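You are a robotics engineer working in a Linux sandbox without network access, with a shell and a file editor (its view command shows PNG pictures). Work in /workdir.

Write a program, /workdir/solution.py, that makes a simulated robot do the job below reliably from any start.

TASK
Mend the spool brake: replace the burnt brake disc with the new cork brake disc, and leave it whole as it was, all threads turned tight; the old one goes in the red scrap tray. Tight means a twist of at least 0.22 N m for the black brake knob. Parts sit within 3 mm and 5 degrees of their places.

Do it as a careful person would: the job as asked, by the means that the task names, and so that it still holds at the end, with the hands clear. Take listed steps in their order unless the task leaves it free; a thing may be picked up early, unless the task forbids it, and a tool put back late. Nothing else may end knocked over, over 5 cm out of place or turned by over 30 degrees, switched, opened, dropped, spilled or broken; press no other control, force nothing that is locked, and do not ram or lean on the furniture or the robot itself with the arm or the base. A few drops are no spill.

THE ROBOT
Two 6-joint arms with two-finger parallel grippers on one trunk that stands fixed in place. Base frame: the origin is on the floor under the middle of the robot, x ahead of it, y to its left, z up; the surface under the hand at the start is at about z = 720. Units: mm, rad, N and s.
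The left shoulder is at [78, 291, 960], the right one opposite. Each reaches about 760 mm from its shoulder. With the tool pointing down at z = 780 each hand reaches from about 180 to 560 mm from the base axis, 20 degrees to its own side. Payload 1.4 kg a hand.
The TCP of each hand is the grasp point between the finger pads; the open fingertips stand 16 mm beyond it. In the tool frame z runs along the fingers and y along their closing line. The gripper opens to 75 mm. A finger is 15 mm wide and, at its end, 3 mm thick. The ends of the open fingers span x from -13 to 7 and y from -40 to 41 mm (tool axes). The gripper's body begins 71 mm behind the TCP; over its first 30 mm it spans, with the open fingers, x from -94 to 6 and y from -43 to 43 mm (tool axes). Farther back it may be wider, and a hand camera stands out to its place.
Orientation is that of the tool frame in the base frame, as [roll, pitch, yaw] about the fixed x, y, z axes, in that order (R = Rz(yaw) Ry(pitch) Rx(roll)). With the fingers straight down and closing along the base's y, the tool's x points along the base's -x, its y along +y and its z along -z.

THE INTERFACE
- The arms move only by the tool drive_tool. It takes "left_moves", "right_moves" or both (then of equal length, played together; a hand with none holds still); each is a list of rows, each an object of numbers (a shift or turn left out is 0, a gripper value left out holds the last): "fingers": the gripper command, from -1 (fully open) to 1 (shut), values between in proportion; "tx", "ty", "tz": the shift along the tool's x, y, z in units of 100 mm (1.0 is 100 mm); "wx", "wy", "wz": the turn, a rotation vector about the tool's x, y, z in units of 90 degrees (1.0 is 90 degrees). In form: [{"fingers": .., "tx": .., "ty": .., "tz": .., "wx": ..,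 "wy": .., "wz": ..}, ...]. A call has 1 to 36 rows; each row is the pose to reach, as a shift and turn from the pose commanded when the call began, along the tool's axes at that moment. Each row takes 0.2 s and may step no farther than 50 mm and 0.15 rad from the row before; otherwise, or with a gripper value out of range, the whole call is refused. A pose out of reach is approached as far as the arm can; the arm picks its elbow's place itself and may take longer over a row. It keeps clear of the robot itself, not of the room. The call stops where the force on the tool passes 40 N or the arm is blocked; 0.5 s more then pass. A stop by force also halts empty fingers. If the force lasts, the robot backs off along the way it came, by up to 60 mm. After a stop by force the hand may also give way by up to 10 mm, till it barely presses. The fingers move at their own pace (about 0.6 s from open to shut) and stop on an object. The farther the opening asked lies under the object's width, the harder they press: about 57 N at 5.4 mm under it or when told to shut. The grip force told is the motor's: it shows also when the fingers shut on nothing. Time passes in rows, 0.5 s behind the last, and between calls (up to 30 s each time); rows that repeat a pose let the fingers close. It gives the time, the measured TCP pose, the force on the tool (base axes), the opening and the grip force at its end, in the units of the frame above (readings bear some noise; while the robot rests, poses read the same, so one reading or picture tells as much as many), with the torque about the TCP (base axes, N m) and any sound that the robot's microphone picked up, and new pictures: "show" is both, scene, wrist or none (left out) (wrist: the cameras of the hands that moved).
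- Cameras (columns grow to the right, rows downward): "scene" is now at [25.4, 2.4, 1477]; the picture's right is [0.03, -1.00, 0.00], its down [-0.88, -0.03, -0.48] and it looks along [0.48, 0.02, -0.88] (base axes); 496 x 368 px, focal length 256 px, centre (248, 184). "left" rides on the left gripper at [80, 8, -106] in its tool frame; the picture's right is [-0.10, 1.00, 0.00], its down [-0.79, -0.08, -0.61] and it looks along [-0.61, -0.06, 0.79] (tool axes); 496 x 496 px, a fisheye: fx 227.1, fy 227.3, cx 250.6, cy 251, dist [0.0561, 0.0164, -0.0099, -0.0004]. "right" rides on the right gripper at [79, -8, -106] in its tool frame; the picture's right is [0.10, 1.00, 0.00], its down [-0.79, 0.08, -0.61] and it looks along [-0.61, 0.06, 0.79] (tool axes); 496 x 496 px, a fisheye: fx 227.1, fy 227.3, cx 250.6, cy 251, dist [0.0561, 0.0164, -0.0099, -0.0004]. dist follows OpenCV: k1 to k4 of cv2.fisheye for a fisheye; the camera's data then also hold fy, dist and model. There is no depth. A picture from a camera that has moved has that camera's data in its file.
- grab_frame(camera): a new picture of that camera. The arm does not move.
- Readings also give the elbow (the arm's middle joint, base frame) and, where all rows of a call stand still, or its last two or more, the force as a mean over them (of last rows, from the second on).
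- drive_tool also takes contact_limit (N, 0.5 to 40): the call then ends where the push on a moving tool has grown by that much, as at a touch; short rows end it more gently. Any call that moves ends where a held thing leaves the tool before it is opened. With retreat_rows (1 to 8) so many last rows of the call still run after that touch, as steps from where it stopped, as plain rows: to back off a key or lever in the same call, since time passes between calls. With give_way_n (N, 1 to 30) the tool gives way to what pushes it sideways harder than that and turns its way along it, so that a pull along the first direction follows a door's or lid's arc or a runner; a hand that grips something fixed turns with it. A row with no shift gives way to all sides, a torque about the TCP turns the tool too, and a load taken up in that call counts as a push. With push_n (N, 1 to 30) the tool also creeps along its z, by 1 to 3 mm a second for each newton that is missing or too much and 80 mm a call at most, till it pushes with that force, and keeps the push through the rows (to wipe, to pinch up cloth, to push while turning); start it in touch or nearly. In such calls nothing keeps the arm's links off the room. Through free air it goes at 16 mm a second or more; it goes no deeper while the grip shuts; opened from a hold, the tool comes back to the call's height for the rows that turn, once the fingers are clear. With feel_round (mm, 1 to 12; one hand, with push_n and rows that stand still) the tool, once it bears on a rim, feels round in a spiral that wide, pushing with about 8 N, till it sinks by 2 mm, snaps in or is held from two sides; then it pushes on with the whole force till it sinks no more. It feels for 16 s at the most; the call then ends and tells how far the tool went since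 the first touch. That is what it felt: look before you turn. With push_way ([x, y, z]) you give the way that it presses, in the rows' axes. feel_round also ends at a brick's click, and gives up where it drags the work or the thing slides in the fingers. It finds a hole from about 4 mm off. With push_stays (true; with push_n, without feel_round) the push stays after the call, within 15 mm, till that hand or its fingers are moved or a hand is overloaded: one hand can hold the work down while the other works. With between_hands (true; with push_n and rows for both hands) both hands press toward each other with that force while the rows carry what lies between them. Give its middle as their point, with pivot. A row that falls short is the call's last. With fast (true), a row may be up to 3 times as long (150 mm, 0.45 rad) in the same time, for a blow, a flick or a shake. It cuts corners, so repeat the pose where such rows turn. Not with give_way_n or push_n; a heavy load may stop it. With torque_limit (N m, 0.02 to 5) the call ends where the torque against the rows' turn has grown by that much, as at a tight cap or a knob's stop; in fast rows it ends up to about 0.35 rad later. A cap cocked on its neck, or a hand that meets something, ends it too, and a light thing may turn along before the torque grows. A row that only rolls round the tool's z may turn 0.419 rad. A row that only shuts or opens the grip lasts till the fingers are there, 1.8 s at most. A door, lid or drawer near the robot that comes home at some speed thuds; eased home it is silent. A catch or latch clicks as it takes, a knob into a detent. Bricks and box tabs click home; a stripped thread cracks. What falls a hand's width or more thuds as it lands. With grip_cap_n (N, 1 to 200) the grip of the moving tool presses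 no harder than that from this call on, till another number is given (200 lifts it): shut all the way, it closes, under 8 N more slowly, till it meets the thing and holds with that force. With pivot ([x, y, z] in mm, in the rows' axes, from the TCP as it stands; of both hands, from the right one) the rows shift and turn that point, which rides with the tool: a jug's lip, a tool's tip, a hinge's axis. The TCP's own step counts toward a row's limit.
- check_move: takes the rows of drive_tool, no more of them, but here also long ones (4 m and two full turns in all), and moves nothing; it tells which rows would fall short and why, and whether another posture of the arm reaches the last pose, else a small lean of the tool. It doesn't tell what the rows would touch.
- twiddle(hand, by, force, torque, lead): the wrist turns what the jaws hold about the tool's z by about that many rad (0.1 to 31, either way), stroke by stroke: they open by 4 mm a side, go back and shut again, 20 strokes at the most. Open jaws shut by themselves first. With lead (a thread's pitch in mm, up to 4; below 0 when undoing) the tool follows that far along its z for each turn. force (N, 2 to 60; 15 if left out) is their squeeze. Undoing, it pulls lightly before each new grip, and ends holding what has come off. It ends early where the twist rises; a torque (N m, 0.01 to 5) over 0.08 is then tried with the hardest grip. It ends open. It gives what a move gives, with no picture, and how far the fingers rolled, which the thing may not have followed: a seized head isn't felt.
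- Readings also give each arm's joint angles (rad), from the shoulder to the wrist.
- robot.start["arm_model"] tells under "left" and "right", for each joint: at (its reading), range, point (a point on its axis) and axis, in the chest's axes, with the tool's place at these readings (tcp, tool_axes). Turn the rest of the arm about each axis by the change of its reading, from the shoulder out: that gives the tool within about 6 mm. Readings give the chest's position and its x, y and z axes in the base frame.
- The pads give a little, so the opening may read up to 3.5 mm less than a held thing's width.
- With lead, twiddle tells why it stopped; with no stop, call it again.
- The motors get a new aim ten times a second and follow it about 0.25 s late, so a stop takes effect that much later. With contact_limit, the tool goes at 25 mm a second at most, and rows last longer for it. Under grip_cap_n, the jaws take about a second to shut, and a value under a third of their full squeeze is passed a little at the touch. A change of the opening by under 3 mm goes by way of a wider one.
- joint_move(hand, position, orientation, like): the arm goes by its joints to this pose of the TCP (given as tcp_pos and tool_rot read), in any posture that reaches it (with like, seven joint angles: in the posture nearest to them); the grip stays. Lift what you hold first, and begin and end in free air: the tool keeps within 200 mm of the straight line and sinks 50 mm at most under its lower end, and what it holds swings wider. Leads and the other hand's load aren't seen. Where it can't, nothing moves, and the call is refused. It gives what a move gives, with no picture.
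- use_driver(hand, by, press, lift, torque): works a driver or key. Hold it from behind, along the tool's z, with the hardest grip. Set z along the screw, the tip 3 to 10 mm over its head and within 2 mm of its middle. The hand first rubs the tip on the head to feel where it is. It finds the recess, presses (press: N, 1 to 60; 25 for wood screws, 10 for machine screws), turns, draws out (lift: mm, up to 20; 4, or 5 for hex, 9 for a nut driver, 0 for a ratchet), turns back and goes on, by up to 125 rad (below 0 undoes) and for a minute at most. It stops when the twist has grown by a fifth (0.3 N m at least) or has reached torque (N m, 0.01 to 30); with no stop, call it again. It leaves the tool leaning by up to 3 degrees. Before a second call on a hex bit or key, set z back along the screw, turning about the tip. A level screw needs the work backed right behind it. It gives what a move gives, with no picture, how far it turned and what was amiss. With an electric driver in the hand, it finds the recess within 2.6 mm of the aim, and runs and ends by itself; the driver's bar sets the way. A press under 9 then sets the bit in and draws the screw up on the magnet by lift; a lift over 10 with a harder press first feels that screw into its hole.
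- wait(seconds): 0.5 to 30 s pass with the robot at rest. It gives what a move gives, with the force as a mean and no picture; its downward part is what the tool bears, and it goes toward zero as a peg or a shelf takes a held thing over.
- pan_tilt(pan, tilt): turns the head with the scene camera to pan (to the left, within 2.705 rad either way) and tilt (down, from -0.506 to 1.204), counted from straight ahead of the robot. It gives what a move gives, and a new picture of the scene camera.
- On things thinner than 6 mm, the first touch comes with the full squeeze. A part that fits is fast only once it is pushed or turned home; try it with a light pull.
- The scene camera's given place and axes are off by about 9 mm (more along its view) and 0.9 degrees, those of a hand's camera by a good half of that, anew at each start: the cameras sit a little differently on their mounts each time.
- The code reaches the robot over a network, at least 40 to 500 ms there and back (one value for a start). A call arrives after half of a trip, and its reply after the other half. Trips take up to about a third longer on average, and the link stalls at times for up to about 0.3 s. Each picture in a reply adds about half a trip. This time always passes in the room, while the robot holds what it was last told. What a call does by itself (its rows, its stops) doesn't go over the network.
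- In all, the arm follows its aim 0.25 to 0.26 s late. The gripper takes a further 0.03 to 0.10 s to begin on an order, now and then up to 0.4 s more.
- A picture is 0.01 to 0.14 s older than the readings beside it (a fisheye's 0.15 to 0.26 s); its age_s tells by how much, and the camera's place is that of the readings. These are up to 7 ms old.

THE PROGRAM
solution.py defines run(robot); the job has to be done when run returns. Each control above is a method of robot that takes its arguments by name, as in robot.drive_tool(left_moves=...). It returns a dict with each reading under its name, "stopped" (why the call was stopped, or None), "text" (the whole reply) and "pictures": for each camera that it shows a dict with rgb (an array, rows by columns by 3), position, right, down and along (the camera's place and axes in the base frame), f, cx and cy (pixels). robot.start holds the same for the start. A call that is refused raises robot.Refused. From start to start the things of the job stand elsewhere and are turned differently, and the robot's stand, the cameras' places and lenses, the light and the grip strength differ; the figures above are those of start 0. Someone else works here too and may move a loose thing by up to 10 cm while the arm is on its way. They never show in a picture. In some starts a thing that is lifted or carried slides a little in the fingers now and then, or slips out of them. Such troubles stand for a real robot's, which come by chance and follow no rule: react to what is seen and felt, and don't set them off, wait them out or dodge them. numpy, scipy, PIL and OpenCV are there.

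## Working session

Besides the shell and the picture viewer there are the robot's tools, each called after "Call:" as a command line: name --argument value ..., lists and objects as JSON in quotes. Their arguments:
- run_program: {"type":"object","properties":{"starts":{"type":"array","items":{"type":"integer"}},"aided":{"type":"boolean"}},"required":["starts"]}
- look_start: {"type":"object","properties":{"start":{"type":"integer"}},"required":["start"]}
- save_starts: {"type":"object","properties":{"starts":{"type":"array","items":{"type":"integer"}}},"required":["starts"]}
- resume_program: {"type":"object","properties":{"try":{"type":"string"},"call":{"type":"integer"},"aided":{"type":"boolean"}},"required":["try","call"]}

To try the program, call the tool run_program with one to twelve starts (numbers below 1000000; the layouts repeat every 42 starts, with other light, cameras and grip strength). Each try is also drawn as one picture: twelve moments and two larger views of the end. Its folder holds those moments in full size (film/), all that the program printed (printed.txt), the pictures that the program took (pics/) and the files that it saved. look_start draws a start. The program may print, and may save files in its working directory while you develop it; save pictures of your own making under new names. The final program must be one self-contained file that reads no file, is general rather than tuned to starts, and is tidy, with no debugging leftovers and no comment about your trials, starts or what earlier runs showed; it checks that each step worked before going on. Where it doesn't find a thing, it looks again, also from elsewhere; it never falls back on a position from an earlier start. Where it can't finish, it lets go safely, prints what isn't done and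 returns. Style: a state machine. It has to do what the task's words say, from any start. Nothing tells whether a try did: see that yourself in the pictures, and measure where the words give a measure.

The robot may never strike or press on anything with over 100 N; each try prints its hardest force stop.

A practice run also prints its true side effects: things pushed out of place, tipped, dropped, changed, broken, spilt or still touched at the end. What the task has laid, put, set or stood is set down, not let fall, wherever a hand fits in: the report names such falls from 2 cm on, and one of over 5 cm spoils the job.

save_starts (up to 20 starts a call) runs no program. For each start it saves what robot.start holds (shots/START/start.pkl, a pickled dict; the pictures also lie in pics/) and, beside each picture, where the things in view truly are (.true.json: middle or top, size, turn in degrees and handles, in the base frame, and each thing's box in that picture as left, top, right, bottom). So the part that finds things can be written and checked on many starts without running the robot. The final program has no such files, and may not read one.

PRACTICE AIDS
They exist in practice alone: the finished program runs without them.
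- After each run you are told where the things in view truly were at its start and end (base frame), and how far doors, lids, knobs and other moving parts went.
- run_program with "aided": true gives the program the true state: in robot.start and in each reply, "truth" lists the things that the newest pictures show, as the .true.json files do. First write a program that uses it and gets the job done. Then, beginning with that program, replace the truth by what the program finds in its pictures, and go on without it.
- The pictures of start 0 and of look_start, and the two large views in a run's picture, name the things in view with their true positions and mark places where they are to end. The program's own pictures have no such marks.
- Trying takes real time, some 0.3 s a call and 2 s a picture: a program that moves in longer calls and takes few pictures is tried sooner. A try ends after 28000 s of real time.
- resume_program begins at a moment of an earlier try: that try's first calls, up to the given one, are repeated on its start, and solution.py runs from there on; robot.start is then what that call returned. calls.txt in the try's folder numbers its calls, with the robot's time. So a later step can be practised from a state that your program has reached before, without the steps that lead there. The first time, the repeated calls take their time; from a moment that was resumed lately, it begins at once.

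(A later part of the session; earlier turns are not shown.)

View /workdir/dev/m.png

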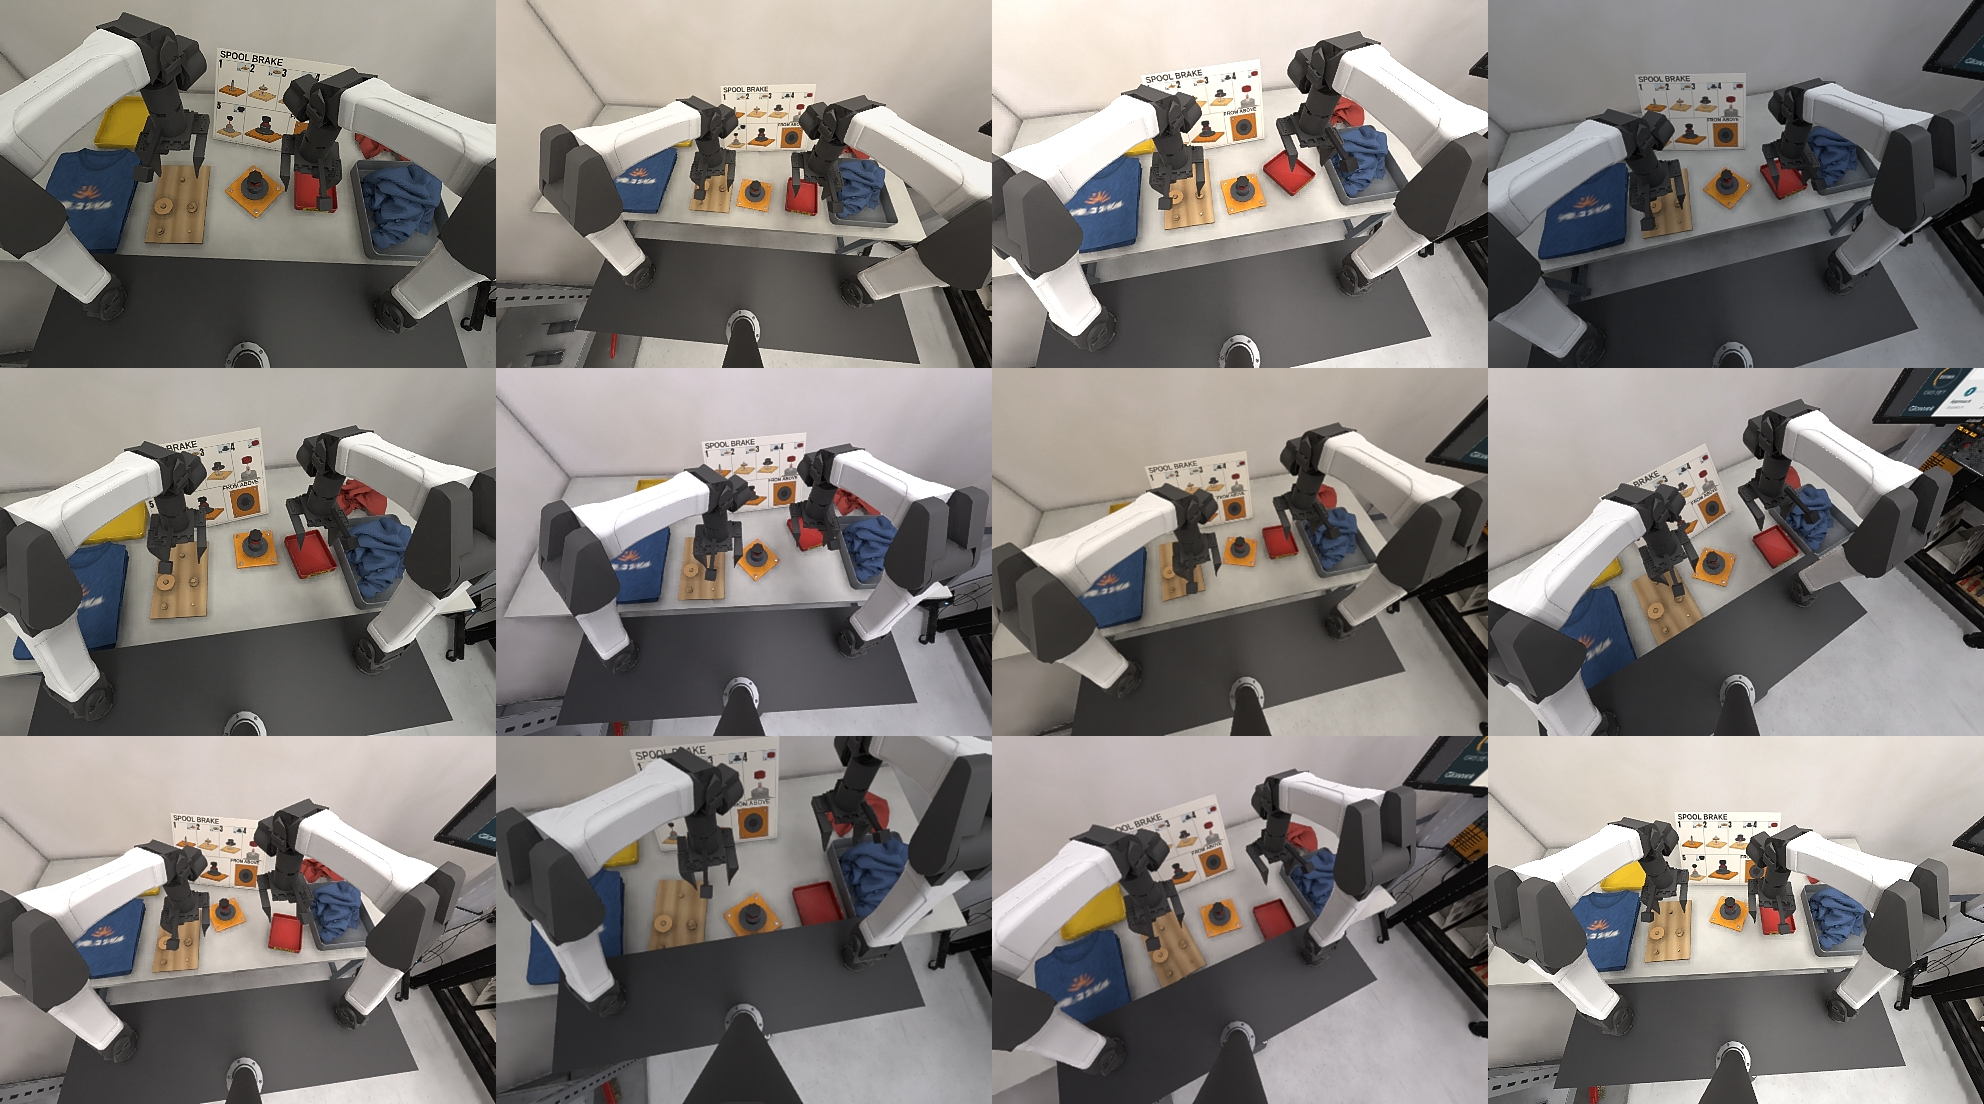

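```bash
cd /workdir; cat > dev/lay.py <<'E'
import json,glob,pickle
import numpy as np
import matplotlib
E
cat > dev/lay.py <<'E'
import json,glob,pickle
import numpy as np
sz={}
for s in range(42):
    T={}
    for c in ('scene','left','right'):
        for t in json.load(open(f'shots/{s}/pics/000_{c}.true.json'))['things']: T[t['name']]=t
    for n,t in T.items(): sz.setdefault(n,set()).add((tuple(t.get('size',())),tuple(t.get('foot_top_z',()))))
    def f(n):
        t=T.get(n)
        return '%4d %4d %4d'%(t['centre'][0],t['centre'][1],t['yaw']) if t else '      -       '
    b=T['peg board']; y=np.radians(b['yaw']); R=np.array([[np.cos(y),np.sin(y)],[-np.sin(y),np.cos(y)]])
    rel=R@(np.array(T['new cork brake disc']['centre'][:2])-b['centre'][:2]) if 'new cork brake disc' in T else [0,0]
    print('%2d'%s,'|',f('orange spindle stand'),'|',f('peg board'),'|',f('red scrap tray'),'|',f('spool brake leaflet'),'|',np.round(rel))
for n in sz: print(n,list(sz[n])[:3])
E
python3 dev/lay.py; pip list 2>/dev/null | head -30
```

```text
 0 |  416   -6 -130 |  365  231  -89 |  429 -202  -93 |  680  -71 -100 | [-42. -25.]
 1 |  416  -15  -98 |  456  172  -91 |  421 -221  -97 |       -        | [-44. -25.]
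 2 |  418  -90  -85 |  458  107  -91 |  473 -280  -58 |       -        | [-44. -25.]
 3 |  480  -98  -52 |  475  137  -93 |  467 -321  -79 |       -        | [-43. -25.]
 4 |  467 -103  -91 |  393  152  -95 |  418 -285  -82 |  683   41  -82 | [-43. -26.]
 5 |  402  -81  -52 |  379  131  -91 |  520 -312  -74 |       -        | [-44. -25.]
 6 |  455  -86 -109 |  437  183  -86 |  464 -272  -91 |       -        | [-44. -25.]
 7 |  349 -138  -49 |  326   80  -88 |  291 -396  -92 |  615 -123  -82 | [-43. -25.]
 8 |  522   24  -73 |  424  224  -92 |  398 -220 -108 |       -        | [-43. -26.]
 9 |  246  -76  -65 |  288  156 -101 |  248 -291  -87 |  641  -12  -92 | [-43. -25.]
10 |  363 -107  -97 |  334  109  -84 |  255 -296  -94 |  651  -49  -89 | [-43. -25.]
11 |  470  -10 -113 |  406  240  -88 |  440 -204  -89 |  719  -15  -93 | [-44. -24.]
12 |  419  199   -9 |  257  388  -42 |  615   88  -33 |       -        | [-42. -25.]
13 |  428  -10  -56 |  391  228 -100 |  478 -239  -89 |  723  -63  -94 | [-42. -25.]
14 |  365 -142  -95 |  273   69  -89 |  251 -333  -97 |  623 -122  -98 | [-42. -25.]
15 |  452  207  -44 |  262  383  -42 |  603   75  -62 |  687  394  -43 | [-42. -25.]
16 |  405  -87 -115 |  324  140  -89 |  300 -333  -88 |  694  -88 -105 | [-42. -25.]
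17 |  500 -134 -112 |  475  135  -90 |  404 -339  -95 |       -        | [-43. -25.]
18 |  489   27  -62 |  386  236  -89 |  363 -167  -89 |  735   44  -98 | [-42. -25.]
19 |  368  -62  -77 |  312  141  -90 |  357 -262 -117 |  620 -217  -98 | [-43. -25.]
20 |  359  -96  -51 |  348  133  -86 |  322 -329  -79 |  639 -189  -81 | [-43. -24.]
21 |  322    6  -59 |  385  214  -95 |  433 -219  -83 |  679  -83 -101 | [-43. -25.]
22 |  457  -32 -128 |  449  182  -89 |  444 -251  -91 |       -        | [-42. -24.]
23 |  355 -154  -81 |  337   98  -89 |  308 -337  -97 |  641 -112  -81 | [-43. -25.]
24 |  431   -5 -109 |  462  211  -83 |  448 -200 -114 |       -        | [-43. -25.]
25 |  327  -76  -83 |  343  126  -95 |  288 -307  -89 |       -        | [-43. -25.]
26 |  354   -7  -87 |  395  215  -95 |  351 -199 -113 |  689   83  -84 | [-43. -25.]
27 |  465    0  -72 |  484  212  -86 |  488 -206 -106 |       -        | [-43. -25.]
28 |  491  -71  -48 |  505  176  -92 |  452 -258  -91 |       -        | [-43. -25.]
29 |  422  -89 -115 |  339  137  -89 |  410 -279  -98 |  673 -127  -98 | [-42. -25.]
30 |  414  -92  -45 |  387  146  -88 |  377 -301 -110 |       -        | [-43. -26.]
31 |  380 -114 -134 |  330  108  -95 |  363 -328 -102 |  664  -44 -104 | [-43. -25.]
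32 |  378  -45 -113 |  282  171  -95 |  327 -254  -71 |  618   26  -85 | [-43. -25.]
33 |  403  167    2 |  246  372  -45 |  560   27  -43 |  583  418  -46 | [-42. -25.]
34 |  451   64  -58 |  480  296  -92 |  409 -147 -107 |  745  105  -86 | [-42. -25.]
35 |  408   32  -75 |  376  227  -89 |  295 -154  -77 |  666  -68  -78 | [-43. -24.]
36 |  359  -52 -136 |  384  177  -96 |  335 -263  -97 |  666   52  -89 | [-43. -26.]
37 |  454 -112  -69 |  479  112  -85 |  474 -303  -86 |       -        | [-42. -25.]
38 |  321  -49  -97 |  322  138  -90 |  312 -271  -97 |  629  -17 -106 | [-43. -25.]
39 |  469 -102  -73 |  483  117  -93 |  401 -286  -91 |       -        | [-43. -25.]
40 |  455  -94 -111 |  440  130  -87 |  469 -299 -109 |  707  -73  -86 | [-43. -25.]
41 |  364  -94  -49 |  299  126  -99 |  406 -337 -100 |  589  -19  -87 | [-43. -25.]
orange spindle stand [((140.0, 140.0, 81.0), (720.0, 801.0))]
new cork brake disc [((56.0, 56.0, 6.0), (742.0, 748.0))]
grey spool hub [((90.0, 90.0, 36.0), (744.0, 780.0))]
red spring bush [((32.0, 32.0, 12.0), (780.0, 792.0))]
black brake knob [((44.0, 44.0, 24.0), (792.0, 816.0))]
brake scrap [((124.0, 154.0), ())]
red scrap tray [((130.0, 160.0, 30.0), (720.0, 750.0))]
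peg board [((170.0, 270.0, 30.0), (720.0, 750.0))]
blue work t-shirt [((), ())]
spool brake leaflet [((420.0, 193.0, 265.0), (720.0, 985.0))]
grey laundry tray [((310.0, 240.0, 60.0), (720.0, 780.0))]
folded blue t-shirt [((286.0, 372.0, 20.0), (716.0, 742.0)), ((286.0, 372.0, 20.0), (740.0, 759.0))]
red towel [((), ())]
```

```bash
cd /workdir; cat > solution.py <<'E'
import numpy as np, pickle
from scipy.spatial.transform import Rotation as Rot
def Rm(r): return Rot.from_euler('xyz',r).as_matrix()
def down(yaw=0,pitch=0):
    return Rot.from_euler('z',yaw).as_matrix()@Rot.from_euler('y',-pitch).as_matrix()@np.diag([-1.,1,-1])
def run(robot):
    st={'r':robot.start}
    def move(h,p,R,fingers=None,show=None,**kw):
        r=st['r']; p0=np.array(r[h+'_tcp_pos']); R0=Rm(r[h+'_tool_rot'])
        d=R0.T@(np.array(p)-p0); w=Rot.from_matrix(R0.T@R).as_rotvec()
        n=int(max(np.linalg.norm(d)/30,np.linalg.norm(w)/0.1))+1
        rows=[]
        for i in range(1,n+1):
            a=i/n
            row=dict(zip(('tx','ty','tz','wx','wy','wz'),[*(a*d/100),*(a*w/(np.pi/2))]))
            if fingers is not None: row['fingers']=fingers
            rows.append(row)
        if show: kw['show']=show
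        r=robot.drive_tool(**{h+'_moves':rows},**kw); st['r']=r
        print('target',np.round(p,1),'got',r[h+'_tcp_pos'],np.round(np.degrees(Rot.from_matrix(R.T@Rm(r[h+'_tool_rot'])).as_rotvec()),1),r[h+'_ft_force'],r['stopped'])
        return r
    print(robot.start.keys()); print(robot.start.get('truth'))
    move('left',[300,330,1000],down())
    r=move('right',[520,-150,960],down(-0.15,0.6),show='wrist'); print(r['text']); print(r.get('truth'))
    move('right',[540,-20,960],down(-0.15,0.6),show='wrist')
    move('right',[540,-80,880],down(-0.15,0.6),show='wrist')
    move('right',[420,-10,900],down(0,0),show='wrist')
    move('right',[420,-10,850],down(0,0),show='wrist')
    move('right',[400,-50,880],down(0.6,0.3),show='wrist')
    move('right',[380,-60,860],down(0.6,0.7),show='wrist')
    move('right',[370,-70,790],down(0.6,0.7),show='wrist')
    move('right',[350,-150,950],down(0,0),show='both')
    move('left',[365,231,900],down(),show='wrist')
    move('left',[339,273,810],down(),show='wrist')
    move('left',[310,273,800],down(0,0.6),show='wrist')
    move('left',[339,273,900],down(),show='wrist')
E
```

```text
(no output)
```

Call:
run_program --starts '[0]' --aided true

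```text
start 0: the program ran to its end; ended at 27 s after 14 calls; force stops 0; side effects: none; picture: runs/004_start0/film.png
truly, at the start (base frame, mm): orange spindle stand middle [416.0, -6.0, 761.0], turned -130.0 degrees; new cork brake disc middle [339.0, 273.0, 745.0], turned -89.0 degrees; grey spool hub middle [416.0, -6.0, 762.0], turned -130.0 degrees; red spring bush middle [416.0, -6.0, 786.0], turned -130.0 degrees; black brake knob middle [416.0, -6.0, 804.0], turned -130.0 degrees; brake scrap top [429.0, -202.0, 724.0], turned -93.0 degrees; red scrap tray middle [429.0, -202.0, 735.0], turned -93.0 degrees; peg board middle [365.0, 231.0, 735.0], turned -89.0 degrees; blue work t-shirt middle [382.0, -442.0, 768.0]; spool brake leaflet middle [680.0, -71.0, 853.0], turned -100.0 degrees; grey laundry tray middle [360.0, -450.0, 750.0], turned 180.0 degrees
truly, at the end (base frame, mm): orange spindle stand middle [416.0, -6.0, 761.0], turned -130.0 degrees; new cork brake disc middle [339.0, 273.0, 745.0], turned -89.0 degrees; grey spool hub middle [416.0, -6.0, 762.0], turned -130.0 degrees; red spring bush middle [416.0, -6.0, 786.0], turned -130.0 degrees; black brake knob middle [416.0, -6.0, 804.0], turned -130.0 degrees; brake scrap top [429.0, -202.0, 724.0], turned -93.0 degrees; peg board middle [365.0, 231.0, 735.0], turned -89.0 degrees; red scrap tray middle [429.0, -202.0, 735.0], turned -93.0 degrees; folded blue t-shirt middle [377.0, 518.0, 749.0], turned -89.0 degrees; folded blue t-shirt middle [382.0, 522.0, 729.0], turned -91.0 degrees; blue work t-shirt middle [382.0, -442.0, 768.0]; spool brake leaflet middle [680.0, -71.0, 853.0], turned -100.0 degrees; grey laundry tray middle [360.0, -450.0, 750.0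], turned 180.0 degrees; yellow tray middle [685.0, 450.0, 735.0], turned 180.0 degrees
6.0, -6.0, 804.0], 'size': [44.0, 44.0, 24.0], 'yaw': -130.0, 'tilt': 0, 'foot_top_z': [792.0, 816.0]}, {'name': 'brake scrap', 'top': [429.0, -202.0, 724.0], 'size': [124.0, 154.0], 'yaw': -93.0}, {'name': 'spool brake leaflet', 'centre': [680.0, -71.0, 853.0], 'size': [420.0, 193.0, 265.0], 'yaw': -100.0, 'tilt': 0, 'foot_top_z': [720.0, 985.0]}, {'name': 'red scrap tray', 'centre': [429.0, -202.0, 735.0], 'size': [130.0, 160.0, 30.0], 'yaw': -93.0, 'tilt': 0, 'foot_top_z': [720.0, 750.0]}, {'name': 'peg board', 'centre': [365.0, 231.0, 735.0], 'size': [170.0, 270.0, 30.0], 'yaw': -89.0, 'tilt': 0, 'foot_top_z': [720.0, 750.0]}, {'name': 'folded blue t-shirt', 'centre': [377.0, 518.0, 749.0], 'size': [286.0, 372.0, 20.0], 'yaw': -89.0, 'tilt': 0, 'foot_top_z': [740.0, 759.0]}, {'name': 'folded blue t-shirt', 'centre': [382.0, 522.0, 729.0], 'size': [286.0, 372.0, 20.0], 'yaw': -91.0, 'tilt': 0, 'foot_top_z': [716.0, 742.0]}, {'name': 'blue work t-shirt', 'centre': [382.0, -442.0, 768.0], 'corners': [[281.0, -527.0, 726.0], [458.0, -505.0, 785.0], [453.0, -352.0, 727.0], [235.0, -378.0, 731.0]], 'top_z': 868.0}, {'name': 'grey laundry tray', 'centre': [360.0, -450.0, 750.0], 'size': [310.0, 240.0, 60.0], 'yaw': 180.0, 'tilt': 0, 'foot_top_z': [720.0, 780.0]}, {'name': 'red towel', 'centre': [649.0, -482.0, 735.0], 'corners': [[689.0, -624.0, 726.0], [722.0, -413.0, 721.0], [555.0, -398.0, 758.0], [516.0, -544.0, 734.0]], 'top_z': 774.0}]
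target [540 -20 960] got [543.5, -23.2, 959.5] [ 0.4 -0.1 -0.3] [-2.6, -2.0, -0.9] None
target [540 -80 880] got [543.7, -75.6, 887.5] [-0.9 -1.9  0.9] [3.1, 3.0, 0.1] None
target [420 -10 900] got [421.0, -14.2, 899.1] [0.4 0.1 0.2] [-2.1, -1.5, 0.1] None
target [420 -10 850] got [418.3, -10.4, 851.2] [ 0.4  0.6 -0.2] [4.4, 3.1, -0.1] None
target [400 -50 880] got [399.9, -48.5, 874.2] [-0.1  0.6  0.4] [2.3, 2.0, 0.2] None
target [380 -60 860] got [378.4, -59.0, 859.0] [-0.2 -0.1 -0. ] [2.3, 1.0, 0.5] None
target [370 -70 790] got [370.5, -69.1, 794.9] [-0.  -0.5  0.1] [-0.1, -0.3, 2.1] None
target [ 350 -150  950] got [348.3, -151.8, 948.0] [ 0.4 -0.1 -0.6] [-2.6, -0.5, -2.5] None
target [365 231 900] got [364.4, 231.7, 900.5] [-0.   0.1  0.1] [-2.5, 1.7, -0.1] None
target [339 273 810] got [342.2, 268.1, 811.0] [ 0.  -0.5 -0.1] [0.1, 0.0, 1.4] None
target [310 273 800] got [313.5, 274.8, 799.7] [-0.   5.5 -0.2] [2.0, 0.0, -0.5] None
target [339 273 900] got [336.4, 273.0, 900.7] [ 0.  -0.5  0.2] [-3.9, 0.1, -1.1] None
```

```bash
cd /workdir; ls runs/004_start0 runs/004_start0/pics runs/004_start0/film | head -70 | tr '\n' ' '; cat runs/004_start0/calls.txt | cut -c1-200; grep -v "'name'" runs/004_start0/printed.txt | head -40
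cat > dev/mont.py <<'E'
import sys
from PIL import Image, ImageDraw
# usage: mont.py cols scale [crop l,t,r,b|-] files...
cols=int(sys.argv[1]); sc=float(sys.argv[2]); crop=sys.argv[3]; fs=sys.argv[4:]
ims=[Image.open(f).convert('RGB') for f in fs]
if crop!='-': ims=[i.crop(tuple(map(int,crop.split(',')))) for i in ims]
ims=[i.resize((int(i.width*sc),int(i.height*sc)),Image.LANCZOS) for i in ims]
w=max(i.width for i in ims);h=max(i.height for i in ims)
W=Image.new('RGB',(w*cols,h*((len(ims)+cols-1)//cols)))
for k,i in enumerate(ims):
    ImageDraw.Draw(i).text((3,3),'/'.join(fs[k].split('/')[-3:]).replace('pics/',''),fill=(0,255,0))
    W.paste(i,((k%cols)*w,(k//cols)*h))
W.save('/workdir/dev/m.png')
E
python3 dev/mont.py 4 1 - $(ls runs/004_start0/pics/*.png | grep -v 000_| grep -v scene)
```

```text
runs/004_start0: calls.txt film film.png pics printed.txt solution.py  runs/004_start0/film: 00_0s.png 01_0s.png 02_6s.png 03_6s.png 04_13s.png 05_13s.png 06_19s.png 07_19s.png 08_25s.png 09_25s.png 10_27s.png 11_27s.png  runs/004_start0/pics: 000_left.json 000_left.png 000_right.json 000_right.png 000_scene.json 000_scene.png 002_right.json 002_right.png 003_right.json 003_right.png 005_right.json 005_right.png 006_right.json 006_right.png 007_right.json 007_right.png 008_right.json 008_right.png 010_right.json 010_right.png 011_right.json 011_right.png 012_right.json 012_right.png 012_scene.json 012_scene.png 013_left.json 013_left.png 014_left.json 014_left.png 015_left.json 015_left.png 017_left.json 017_left.png 1 1.9 s drive_tool
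2 4.1 s drive_tool
3 6.0 s drive_tool
4 7.5 s drive_tool
5 9.7 s drive_tool
6 10.9 s drive_tool
7 13.1 s drive_tool
8 14.9 s drive_tool
9 16.3 s drive_tool
10 19.1 s drive_tool
11 21.1 s drive_tool
12 22.7 s drive_tool
13 24.7 s drive_tool
14 26.7 s drive_tool
dict_keys(['stopped', 'text', 'clock', 'left_tcp_pos', 'left_tool_rot', 'left_ft_force', 'left_moment', 'left_width', 'left_grip_force', 'left_joint angles', 'left_elbow', 'right_tcp_pos', 'right_tool_rot', 'right_ft_force', 'right_moment', 'right_width', 'right_grip_force', 'right_joint angles', 'right_elbow', 'chest position', 'chest axes', 'head pan, tilt', 'truth', 'pictures', 'arm_model'])
target [ 300  330 1000] got [299.3, 330.0, 1000.6] [-0.2  0.1  0.1] [4.1, -0.2, 1.6] None
target [ 520 -150  960] got [516.0, -148.7, 959.4] [-0.2  1.  -0.2] [-3.5, -1.2, -1.2] None
clock: 4.1
left_tcp_pos: [299.1, 330.0, 1000.5]
left_tool_rot: [3.138, -0.004, 3.142]
left_ft_force: [0.3, -0.6, 1.1]
left_moment: [0.04, 0.01, 0.0]
left_width: 75.1
left_grip_force: 0.1
left_joint angles: [-0.103, 0.052, 0.0, 1.691, 1.401, 1.574, -0.103]
left_elbow: [91.9, 303.1, 1224.4]
right_tcp_pos: [516.0, -148.7, 959.4]
right_tool_rot: [3.14, 0.583, 2.995]
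right_ft_force: [-3.5, -1.2, -1.2]
right_moment: [0.02, 0.02, -0.05]
right_width: 75.0
right_grip_force: 0.1
right_joint angles: [0.377, 0.485, 0.0, 1.354, 0.784, 1.848, 0.45]
right_elbow: [195.4, -246.7, 1194.7]
right joints allow a turn about the tool's z of: [1.571, -2.618]
chest position: [0.0, 0.1, 960.0]
chest axes: [[1.0, 0.0, 0.0], [0.0, 1.0, 0.0], [0.0, 0.0, 1.0]]
head pan, tilt: [0.035, 1.068]
target [540 -20 960] got [543.5, -23.2, 959.5] [ 0.4 -0.1 -0.3] [-2.6, -2.0, -0.9] None
target [540 -80 880] got [543.7, -75.6, 887.5] [-0.9 -1.9  0.9] [3.1, 3.0, 0.1] None
target [420 -10 900] got [421.0, -14.2, 899.1] [0.4 0.1 0.2] [-2.1, -1.5, 0.1] None
target [420 -10 850] got [418.3, -10.4, 851.2] [ 0.4  0.6 -0.2] [4.4, 3.1, -0.1] None
target [400 -50 880] got [399.9, -48.5, 874.2] [-0.1  0.6  0.4] [2.3, 2.0, 0.2] None
target [380 -60 860] got [378.4, -59.0, 859.0] [-0.2 -0.1 -0. ] [2.3, 1.0, 0.5] None
target [370 -70 790] got [370.5, -69.1, 794.9] [-0.  -0.5  0.1] [-0.1, -0.3, 2.1] None
target [ 350 -150  950] got [348.3, -151.8, 948.0] [ 0.4 -0.1 -0.6] [-2.6, -0.5, -2.5] None
target [365 231 900] got [364.4, 231.7, 900.5] [-0.   0.1  0.1] [-2.5, 1.7, -0.1] None
target [339 273 810] got [342.2, 268.1, 811.0] [ 0.  -0.5 -0.1] [0.1, 0.0, 1.4] None
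target [310 273 800] got [313.5, 274.8, 799.7] [-0.   5.5 -0.2] [2.0, 0.0, -0.5] None
target [339 273 900] got [336.4, 273.0, 900.7] [ 0.  -0.5  0.2] [-3.9, 0.1, -1.1] None
```

View /workdir/dev/m.png

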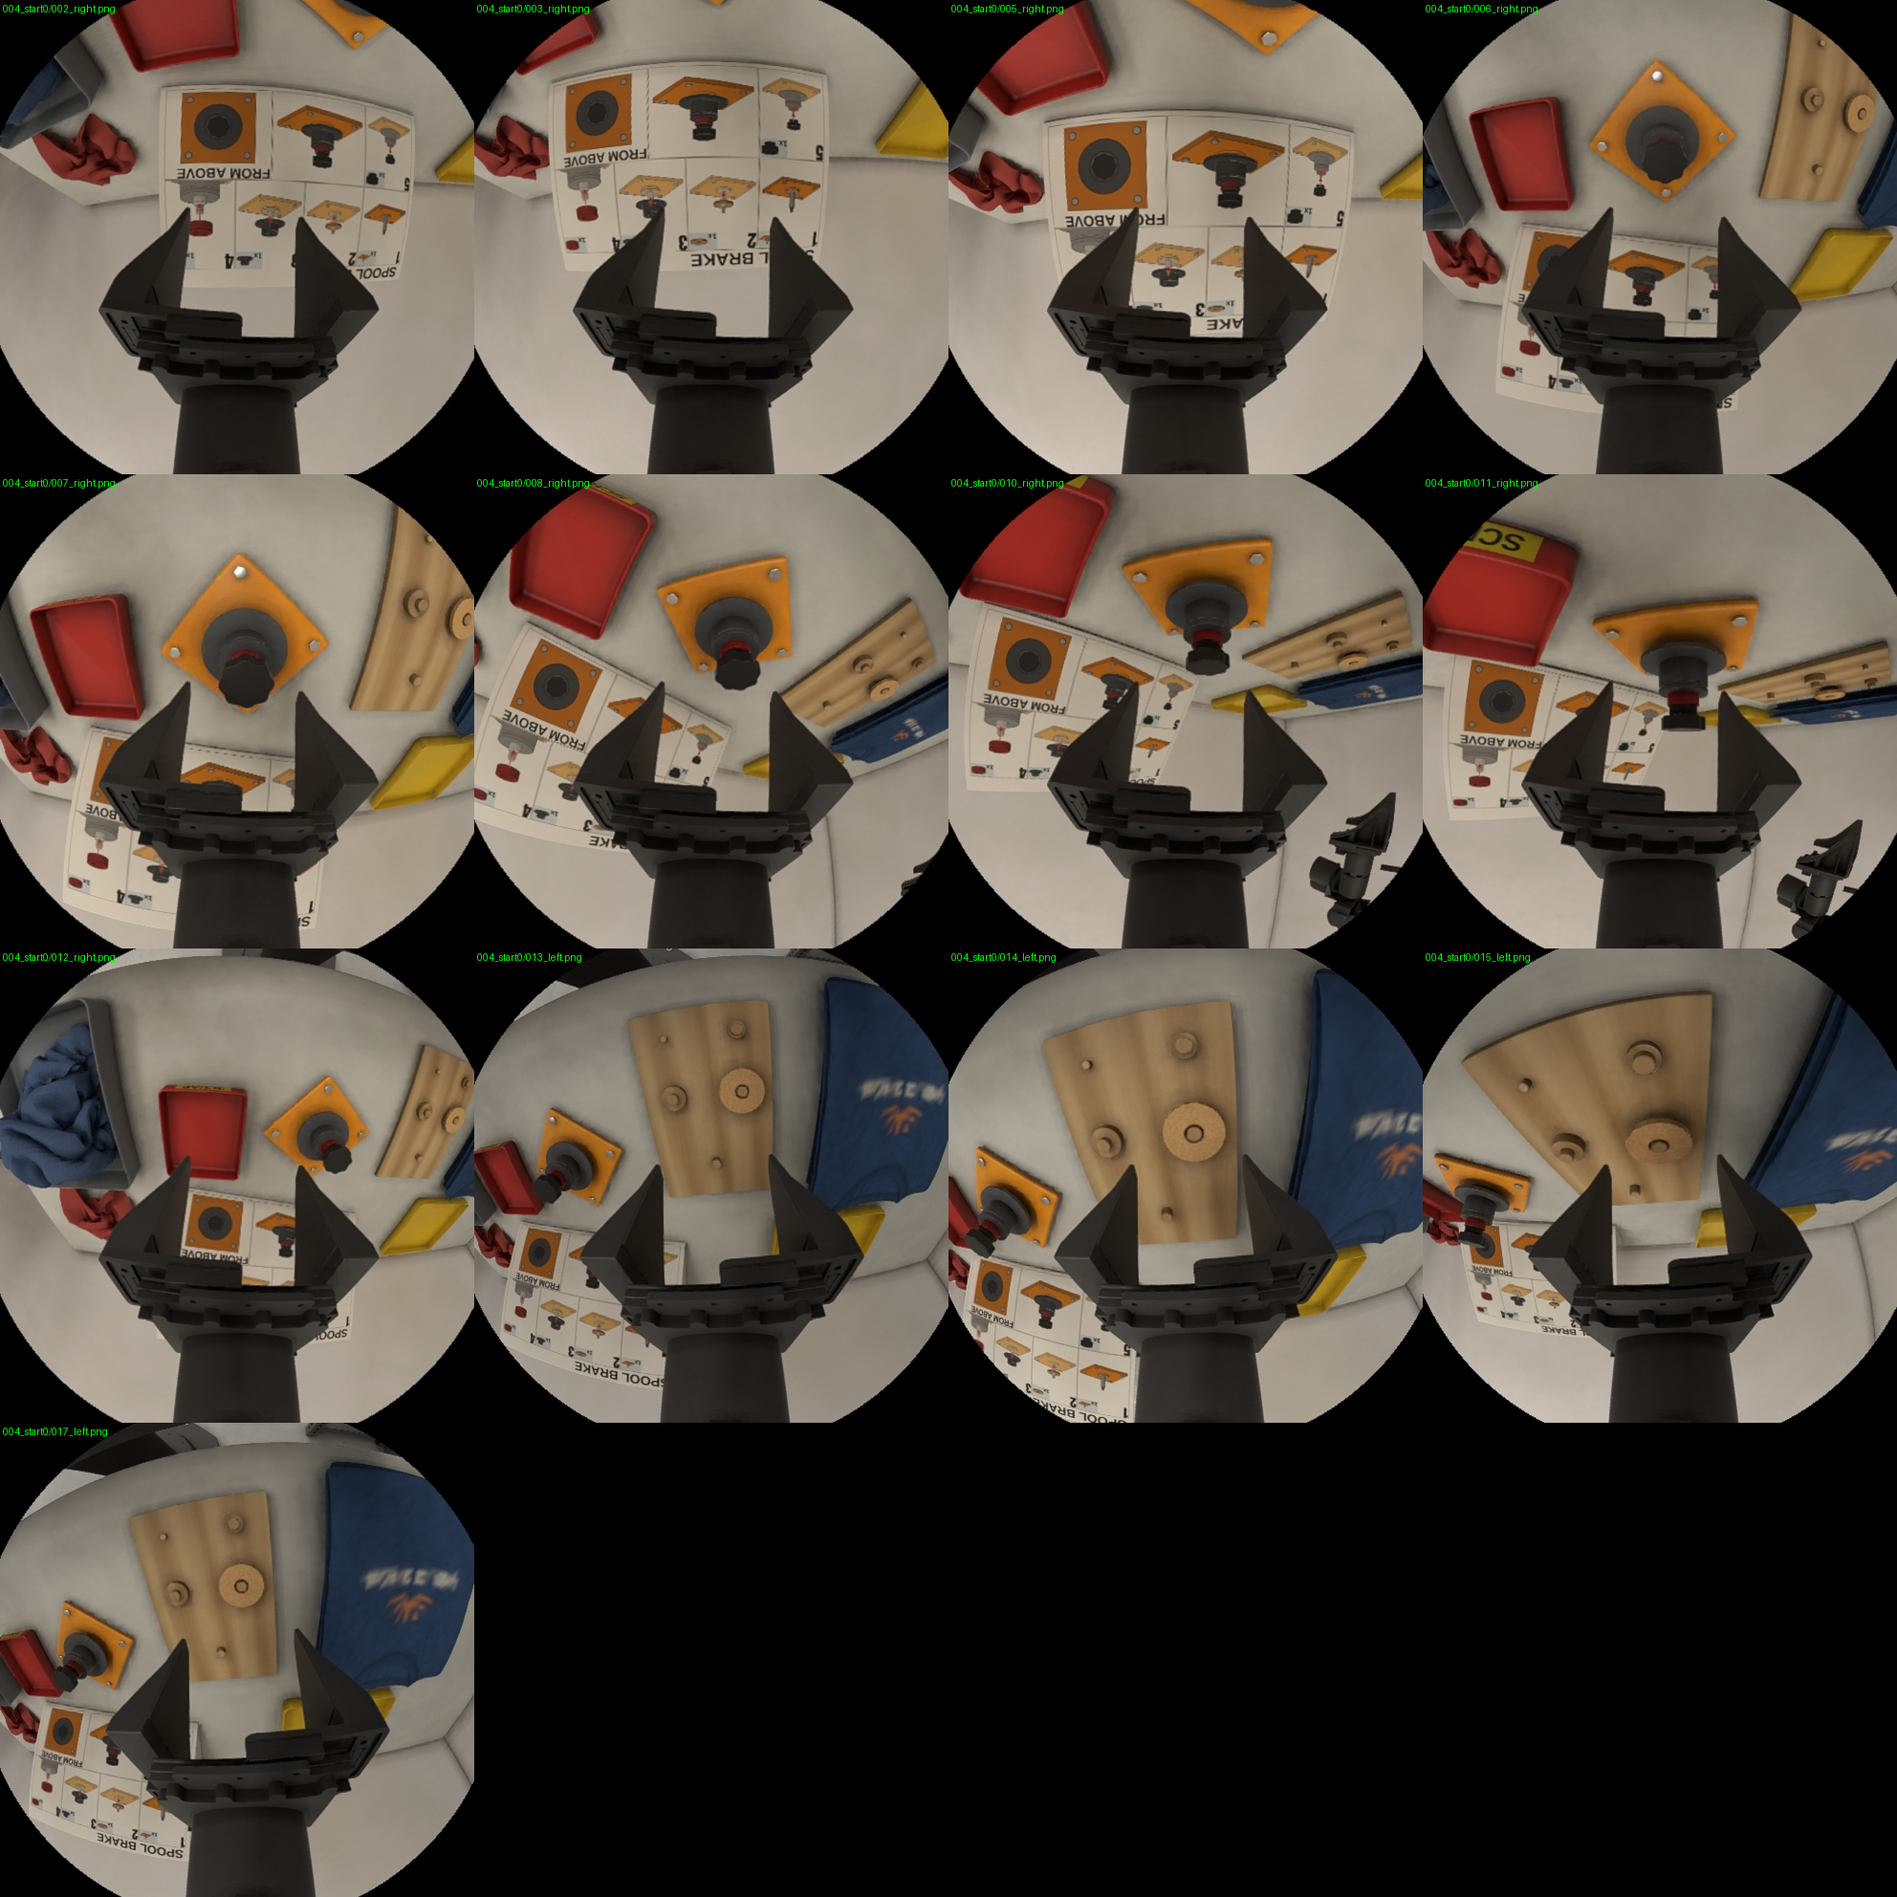

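```bash
cd /workdir; python3 -c "
from PIL import Image
p='runs/004_start0/pics/'
a=Image.open(p+'003_right.png').crop((70,60,380,290)).rotate(180).resize((1085,805),Image.LANCZOS)
b=Image.open(p+'011_right.png').crop((170,120,370,290)).rotate(180).resize((900,765),Image.LANCZOS)
c=Image.open(p+'015_left.png').crop((80,70,320,250)).rotate(180).resize((960,720),Image.LANCZOS)
d=Image.open(p+'005_right.png').crop((90,110,430,350)).rotate(180).resize((1020,720),Image.LANCZOS)
W=Image.new('RGB',(1985,1525));W.paste(a,(0,0));W.paste(b,(1085,0));W.paste(c,(0,805));W.paste(d,(960,805));W.resize((1588,1220),Image.LANCZOS).save('dev/m.png')"
```

```text
(no output)
```

View /workdir/dev/m.png

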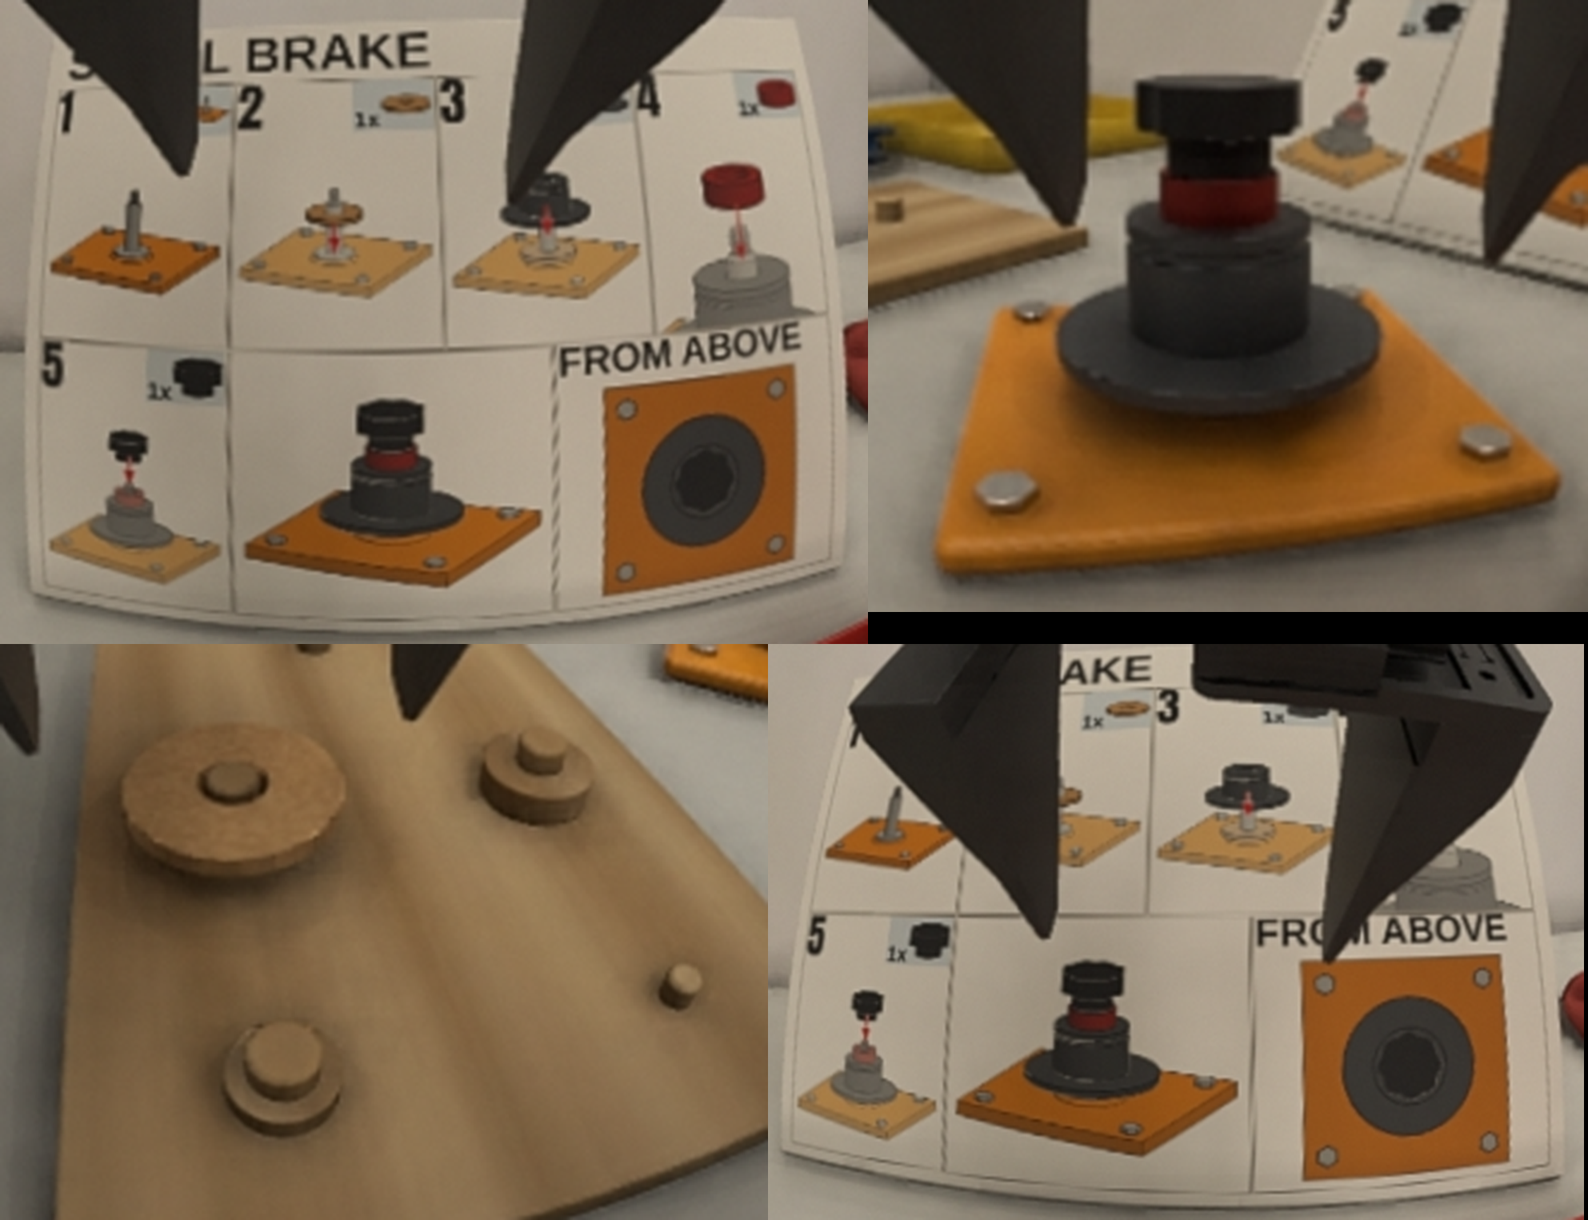

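```bash
cd /workdir; cat > dev/base.py <<'E'
import numpy as np, pickle
from scipy.spatial.transform import Rotation as Rot
def Rm(r): return Rot.from_euler('xyz',r).as_matrix()
def rv(v): return Rot.from_rotvec(v).as_matrix()
def logR(R): return Rot.from_matrix(R).as_rotvec()
def down(yaw=0,pitch=0):
    return rv([0,0,yaw])@rv([0,-pitch,0])@np.diag([-1.,1,-1])
LOG=[]
class Dev:
    def __init__(s,robot):
        s.robot=robot; s.r=robot.start
        s.cmd={h:(np.array(s.r[h+'_tcp_pos']),Rm(s.r[h+'_tool_rot'])) for h in ('left','right')}
        LOG.append(dict(tag='start',r=s.r))
    def rows(s,h,poses,fingers=None):
        p0,R0=s.cmd[h]; rows=[]
        for p,R in poses:
            row=dict(zip(('tx','ty','tz','wx','wy','wz'),map(float,[*(R0.T@(p-p0)/100),*(logR(R0.T@R)/(np.pi/2))])))
            if fingers is not None: row['fingers']=fingers
            rows.append(row)
        return rows
    def play(s,h,poses,fingers=None,tag='',**kw):
        r=s.robot.drive_tool(**{h+'_moves':s.rows(h,poses,fingers)},**kw); s.r=r
        s.cmd[h]=poses[-1]
        LOG.append(dict(tag=tag,h=h,cmd=poses[-1],r=r))
        return r
    def move(s,h,p,R,fingers=None,hold=1,step=30,**kw):
        p=np.array(p,float); p0,R0=s.cmd[h]; w=logR(R0.T@R)
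        n=int(max(np.linalg.norm(p-p0)/step,np.linalg.norm(w)/0.1))+1
        return s.play(h,[(p0+(p-p0)*i/n,R0@rv(w*i/n)) for i in range(1,n+1)]+[(p,R)]*hold,fingers,**kw)
    def save(s): pickle.dump(LOG,open('log.pkl','wb'))
def radial(h,p): return np.arctan2(p[1]-(300 if h=='left' else -300),p[0]-60)
E
cat > dev/e1.py <<'E'
def run(robot):
    D=Dev(robot); rng=np.random.default_rng(1)
    S=np.array([t['centre'] for t in robot.start['truth'] if 'spindle' in t['name']][0])
    for h,o,sg in (('right','left',-1),('left','right',1)):
        D.move(o,[280,-sg*330,980],down())
        y=radial(h,S)
        for f in (-1,-0.5,0,0.5,1): D.move(h,[S[0],S[1],900],down(y,0.2),fingers=f,hold=4,show='wrist',tag='fing')
        D.move(h,[S[0],S[1],900],down(y,0.2),fingers=-1,hold=3)
        for k in range(14):
            p=np.array([S[0],S[1],890])+rng.uniform(-1,1,3)*[50,50,35]
            D.move(h,p,down(y+rng.uniform(-.7,.7),rng.uniform(0.05,.45))@rv([rng.uniform(-.1,.1),0,0]),hold=2,show='wrist',tag='cal')
        p=np.array([S[0],S[1],860.]); R=down(y,0.2)
        D.move(h,p,R,hold=2,tag='home')
        if h=='right':
            print(robot.check_move(right_moves=[{'tx':-3.0},{'tz':0.1}]))
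            for ax in range(3):
                for d in list(range(1,11))+list(range(9,-11,-1))+list(range(-9,1)):
                    D.move(h,p+np.eye(3)[ax]*d*1.5,R,hold=0,tag='step%d'%ax,**({'show':'wrist'} if d in(0,10,-10) else {}))
            for k in range(3):
                r=robot.wait(seconds=2); LOG.append(dict(tag='wait',h=h,cmd=D.cmd[h],r=r))
            r=robot.joint_move(hand=h,position=list(p+[0,0,30]),orientation=list(Rot.from_matrix(R).as_euler('xyz'))); print(r['text'][:100]); D.cmd[h]=(p+[0,0,30],R)
            LOG.append(dict(tag='jm',h=h,cmd=D.cmd[h],r=r))
            D.move(h,p,R,hold=2,tag='home')
        D.move(h,[S[0],S[1],950],R)
    D.save()
E
cat dev/base.py dev/e1.py > solution.py
```

```text
(no output)
```

Call:
run_program --starts '[0]' --aided true

```text
start 0: the program ran to its end; ended at 224 s after 172 calls; force stops 0; side effects: none; picture: runs/005_start0/film.png
truly, at the start (base frame, mm): orange spindle stand middle [416.0, -6.0, 761.0], turned -130.0 degrees; new cork brake disc middle [339.0, 273.0, 745.0], turned -89.0 degrees; grey spool hub middle [416.0, -6.0, 762.0], turned -130.0 degrees; red spring bush middle [416.0, -6.0, 786.0], turned -130.0 degrees; black brake knob middle [416.0, -6.0, 804.0], turned -130.0 degrees; brake scrap top [429.0, -202.0, 724.0], turned -93.0 degrees; red scrap tray middle [429.0, -202.0, 735.0], turned -93.0 degrees; peg board middle [365.0, 231.0, 735.0], turned -89.0 degrees; blue work t-shirt middle [382.0, -442.0, 768.0]; spool brake leaflet middle [680.0, -71.0, 853.0], turned -100.0 degrees; grey laundry tray middle [360.0, -450.0, 750.0], turned 180.0 degrees
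truly, at the end (base frame, mm): orange spindle stand middle [416.0, -6.0, 761.0], turned -130.0 degrees; new cork brake disc middle [339.0, 273.0, 745.0], turned -89.0 degrees; grey spool hub middle [416.0, -6.0, 762.0], turned -130.0 degrees; red spring bush middle [416.0, -6.0, 786.0], turned -130.0 degrees; black brake knob middle [416.0, -6.0, 804.0], turned -130.0 degrees; brake scrap top [429.0, -202.0, 724.0], turned -93.0 degrees; blue work t-shirt middle [382.0, -442.0, 768.0]; grey laundry tray middle [360.0, -450.0, 750.0], turned 180.0 degrees; peg board middle [365.0, 231.0, 735.0], turned -89.0 degrees; red scrap tray middle [429.0, -202.0, 735.0], turned -93.0 degrees; spool brake leaflet middle [680.0, -71.0, 853.0], turned -100.0 degrees
{'stopped': None, 'text': "right hand would fall short: row 1, 2 (row 1: the arm can't take that pose from this posture; short by 218.0 mm and 0.0 rad; another posture of the arm reaches the last pose)", 'right hand would fall short': "row 1, 2 (row 1: the arm can't take that pose from this posture; short by 218.0 mm and 0.0 rad; another posture of the arm reaches the last pose)", 'truth': [{'name': 'orange spindle stand', 'centre': [416.0, -6.0, 761.0], 'size': [140.0, 140.0, 81.0], 'yaw': -130.0, 'tilt': 0, 'foot_top_z': [720.0, 801.0]}, {'name': 'new cork brake disc', 'centre': [339.0, 273.0, 745.0], 'size': [56.0, 56.0, 6.0], 'yaw': -89.0, 'tilt': 0, 'foot_top_z': [742.0, 748.0]}, {'name': 'grey spool hub', 'centre': [416.0, -6.0, 762.0], 'size': [90.0, 90.0, 36.0], 'yaw': -130.0, 'tilt': 0, 'foot_top_z': [744.0, 780.0]}, {'name': 'red spring bush', 'centre': [416.0, -6.0, 786.0], 'size': [32.0, 32.0, 12.0], 'yaw': -130.0, 'tilt': 0, 'foot_top_z': [780.0, 792.0]}, {'name': 'black brake knob', 'centre': [416.0, -6.0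, 804.0], 'size': [44.0, 44.0, 24.0], 'yaw': -130.0, 'tilt': 0, 'foot_top_z': [792.0, 816.0]}, {'name': 'brake scrap', 'top': [429.0, -202.0, 724.0], 'size': [124.0, 154.0], 'yaw': -93.0}, {'name': 'red scrap tray', 'centre': [429.0, -202.0, 735.0], 'size': [130.0, 160.0, 30.0], 'yaw': -93.0, 'tilt': 0, 'foot_top_z': [720.0, 750.0]}, {'name': 'peg board', 'centre': [365.0, 231.0, 735.0], 'size': [170.0, 270.0, 30.0], 'yaw': -89.0, 'tilt': 0, 'foot_top_z': [720.0, 750.0]}, {'name': 'spool brake leaflet', 'centre': [680.0, -71.0, 853.0], 'size': [420.0, 193.0, 265.0], 'yaw': -100.0, 'tilt': 0, 'foot_top_z': [720.0, 985.0]}, {'name': 'folded blue t-shirt', 'centre': [377.0, 518.0, 749.0], 'size': [286.0, 372.0, 20.0], 'yaw': -89.0, 'tilt': 0, 'foot_top_z': [740.0, 759.0]}, {'name': 'folded blue t-shirt', 'centre': [382.0, 522.0, 729.0], 'size': [286.0, 372.0, 20.0], 'yaw': -91.0, 'tilt': 0, 'foot_top_z': [716.0, 742.0]}, {'name': 'blue work t-shirt', 'centre': [382.0, -442.0, 768.0], 'corners': [[281.0, -527.0, 726.0], [458.0, -505.0, 785.0], [453.0, -352.0, 727.0], [235.0, -378.0, 731.0]], 'top_z': 868.0}], 'pictures': {}}
clock: 169.2
left_tcp_pos: [280.2, 330.9, 981.0]
left_tool_rot: [3.14, -0.005, -3.14]
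left_ft_force:
```

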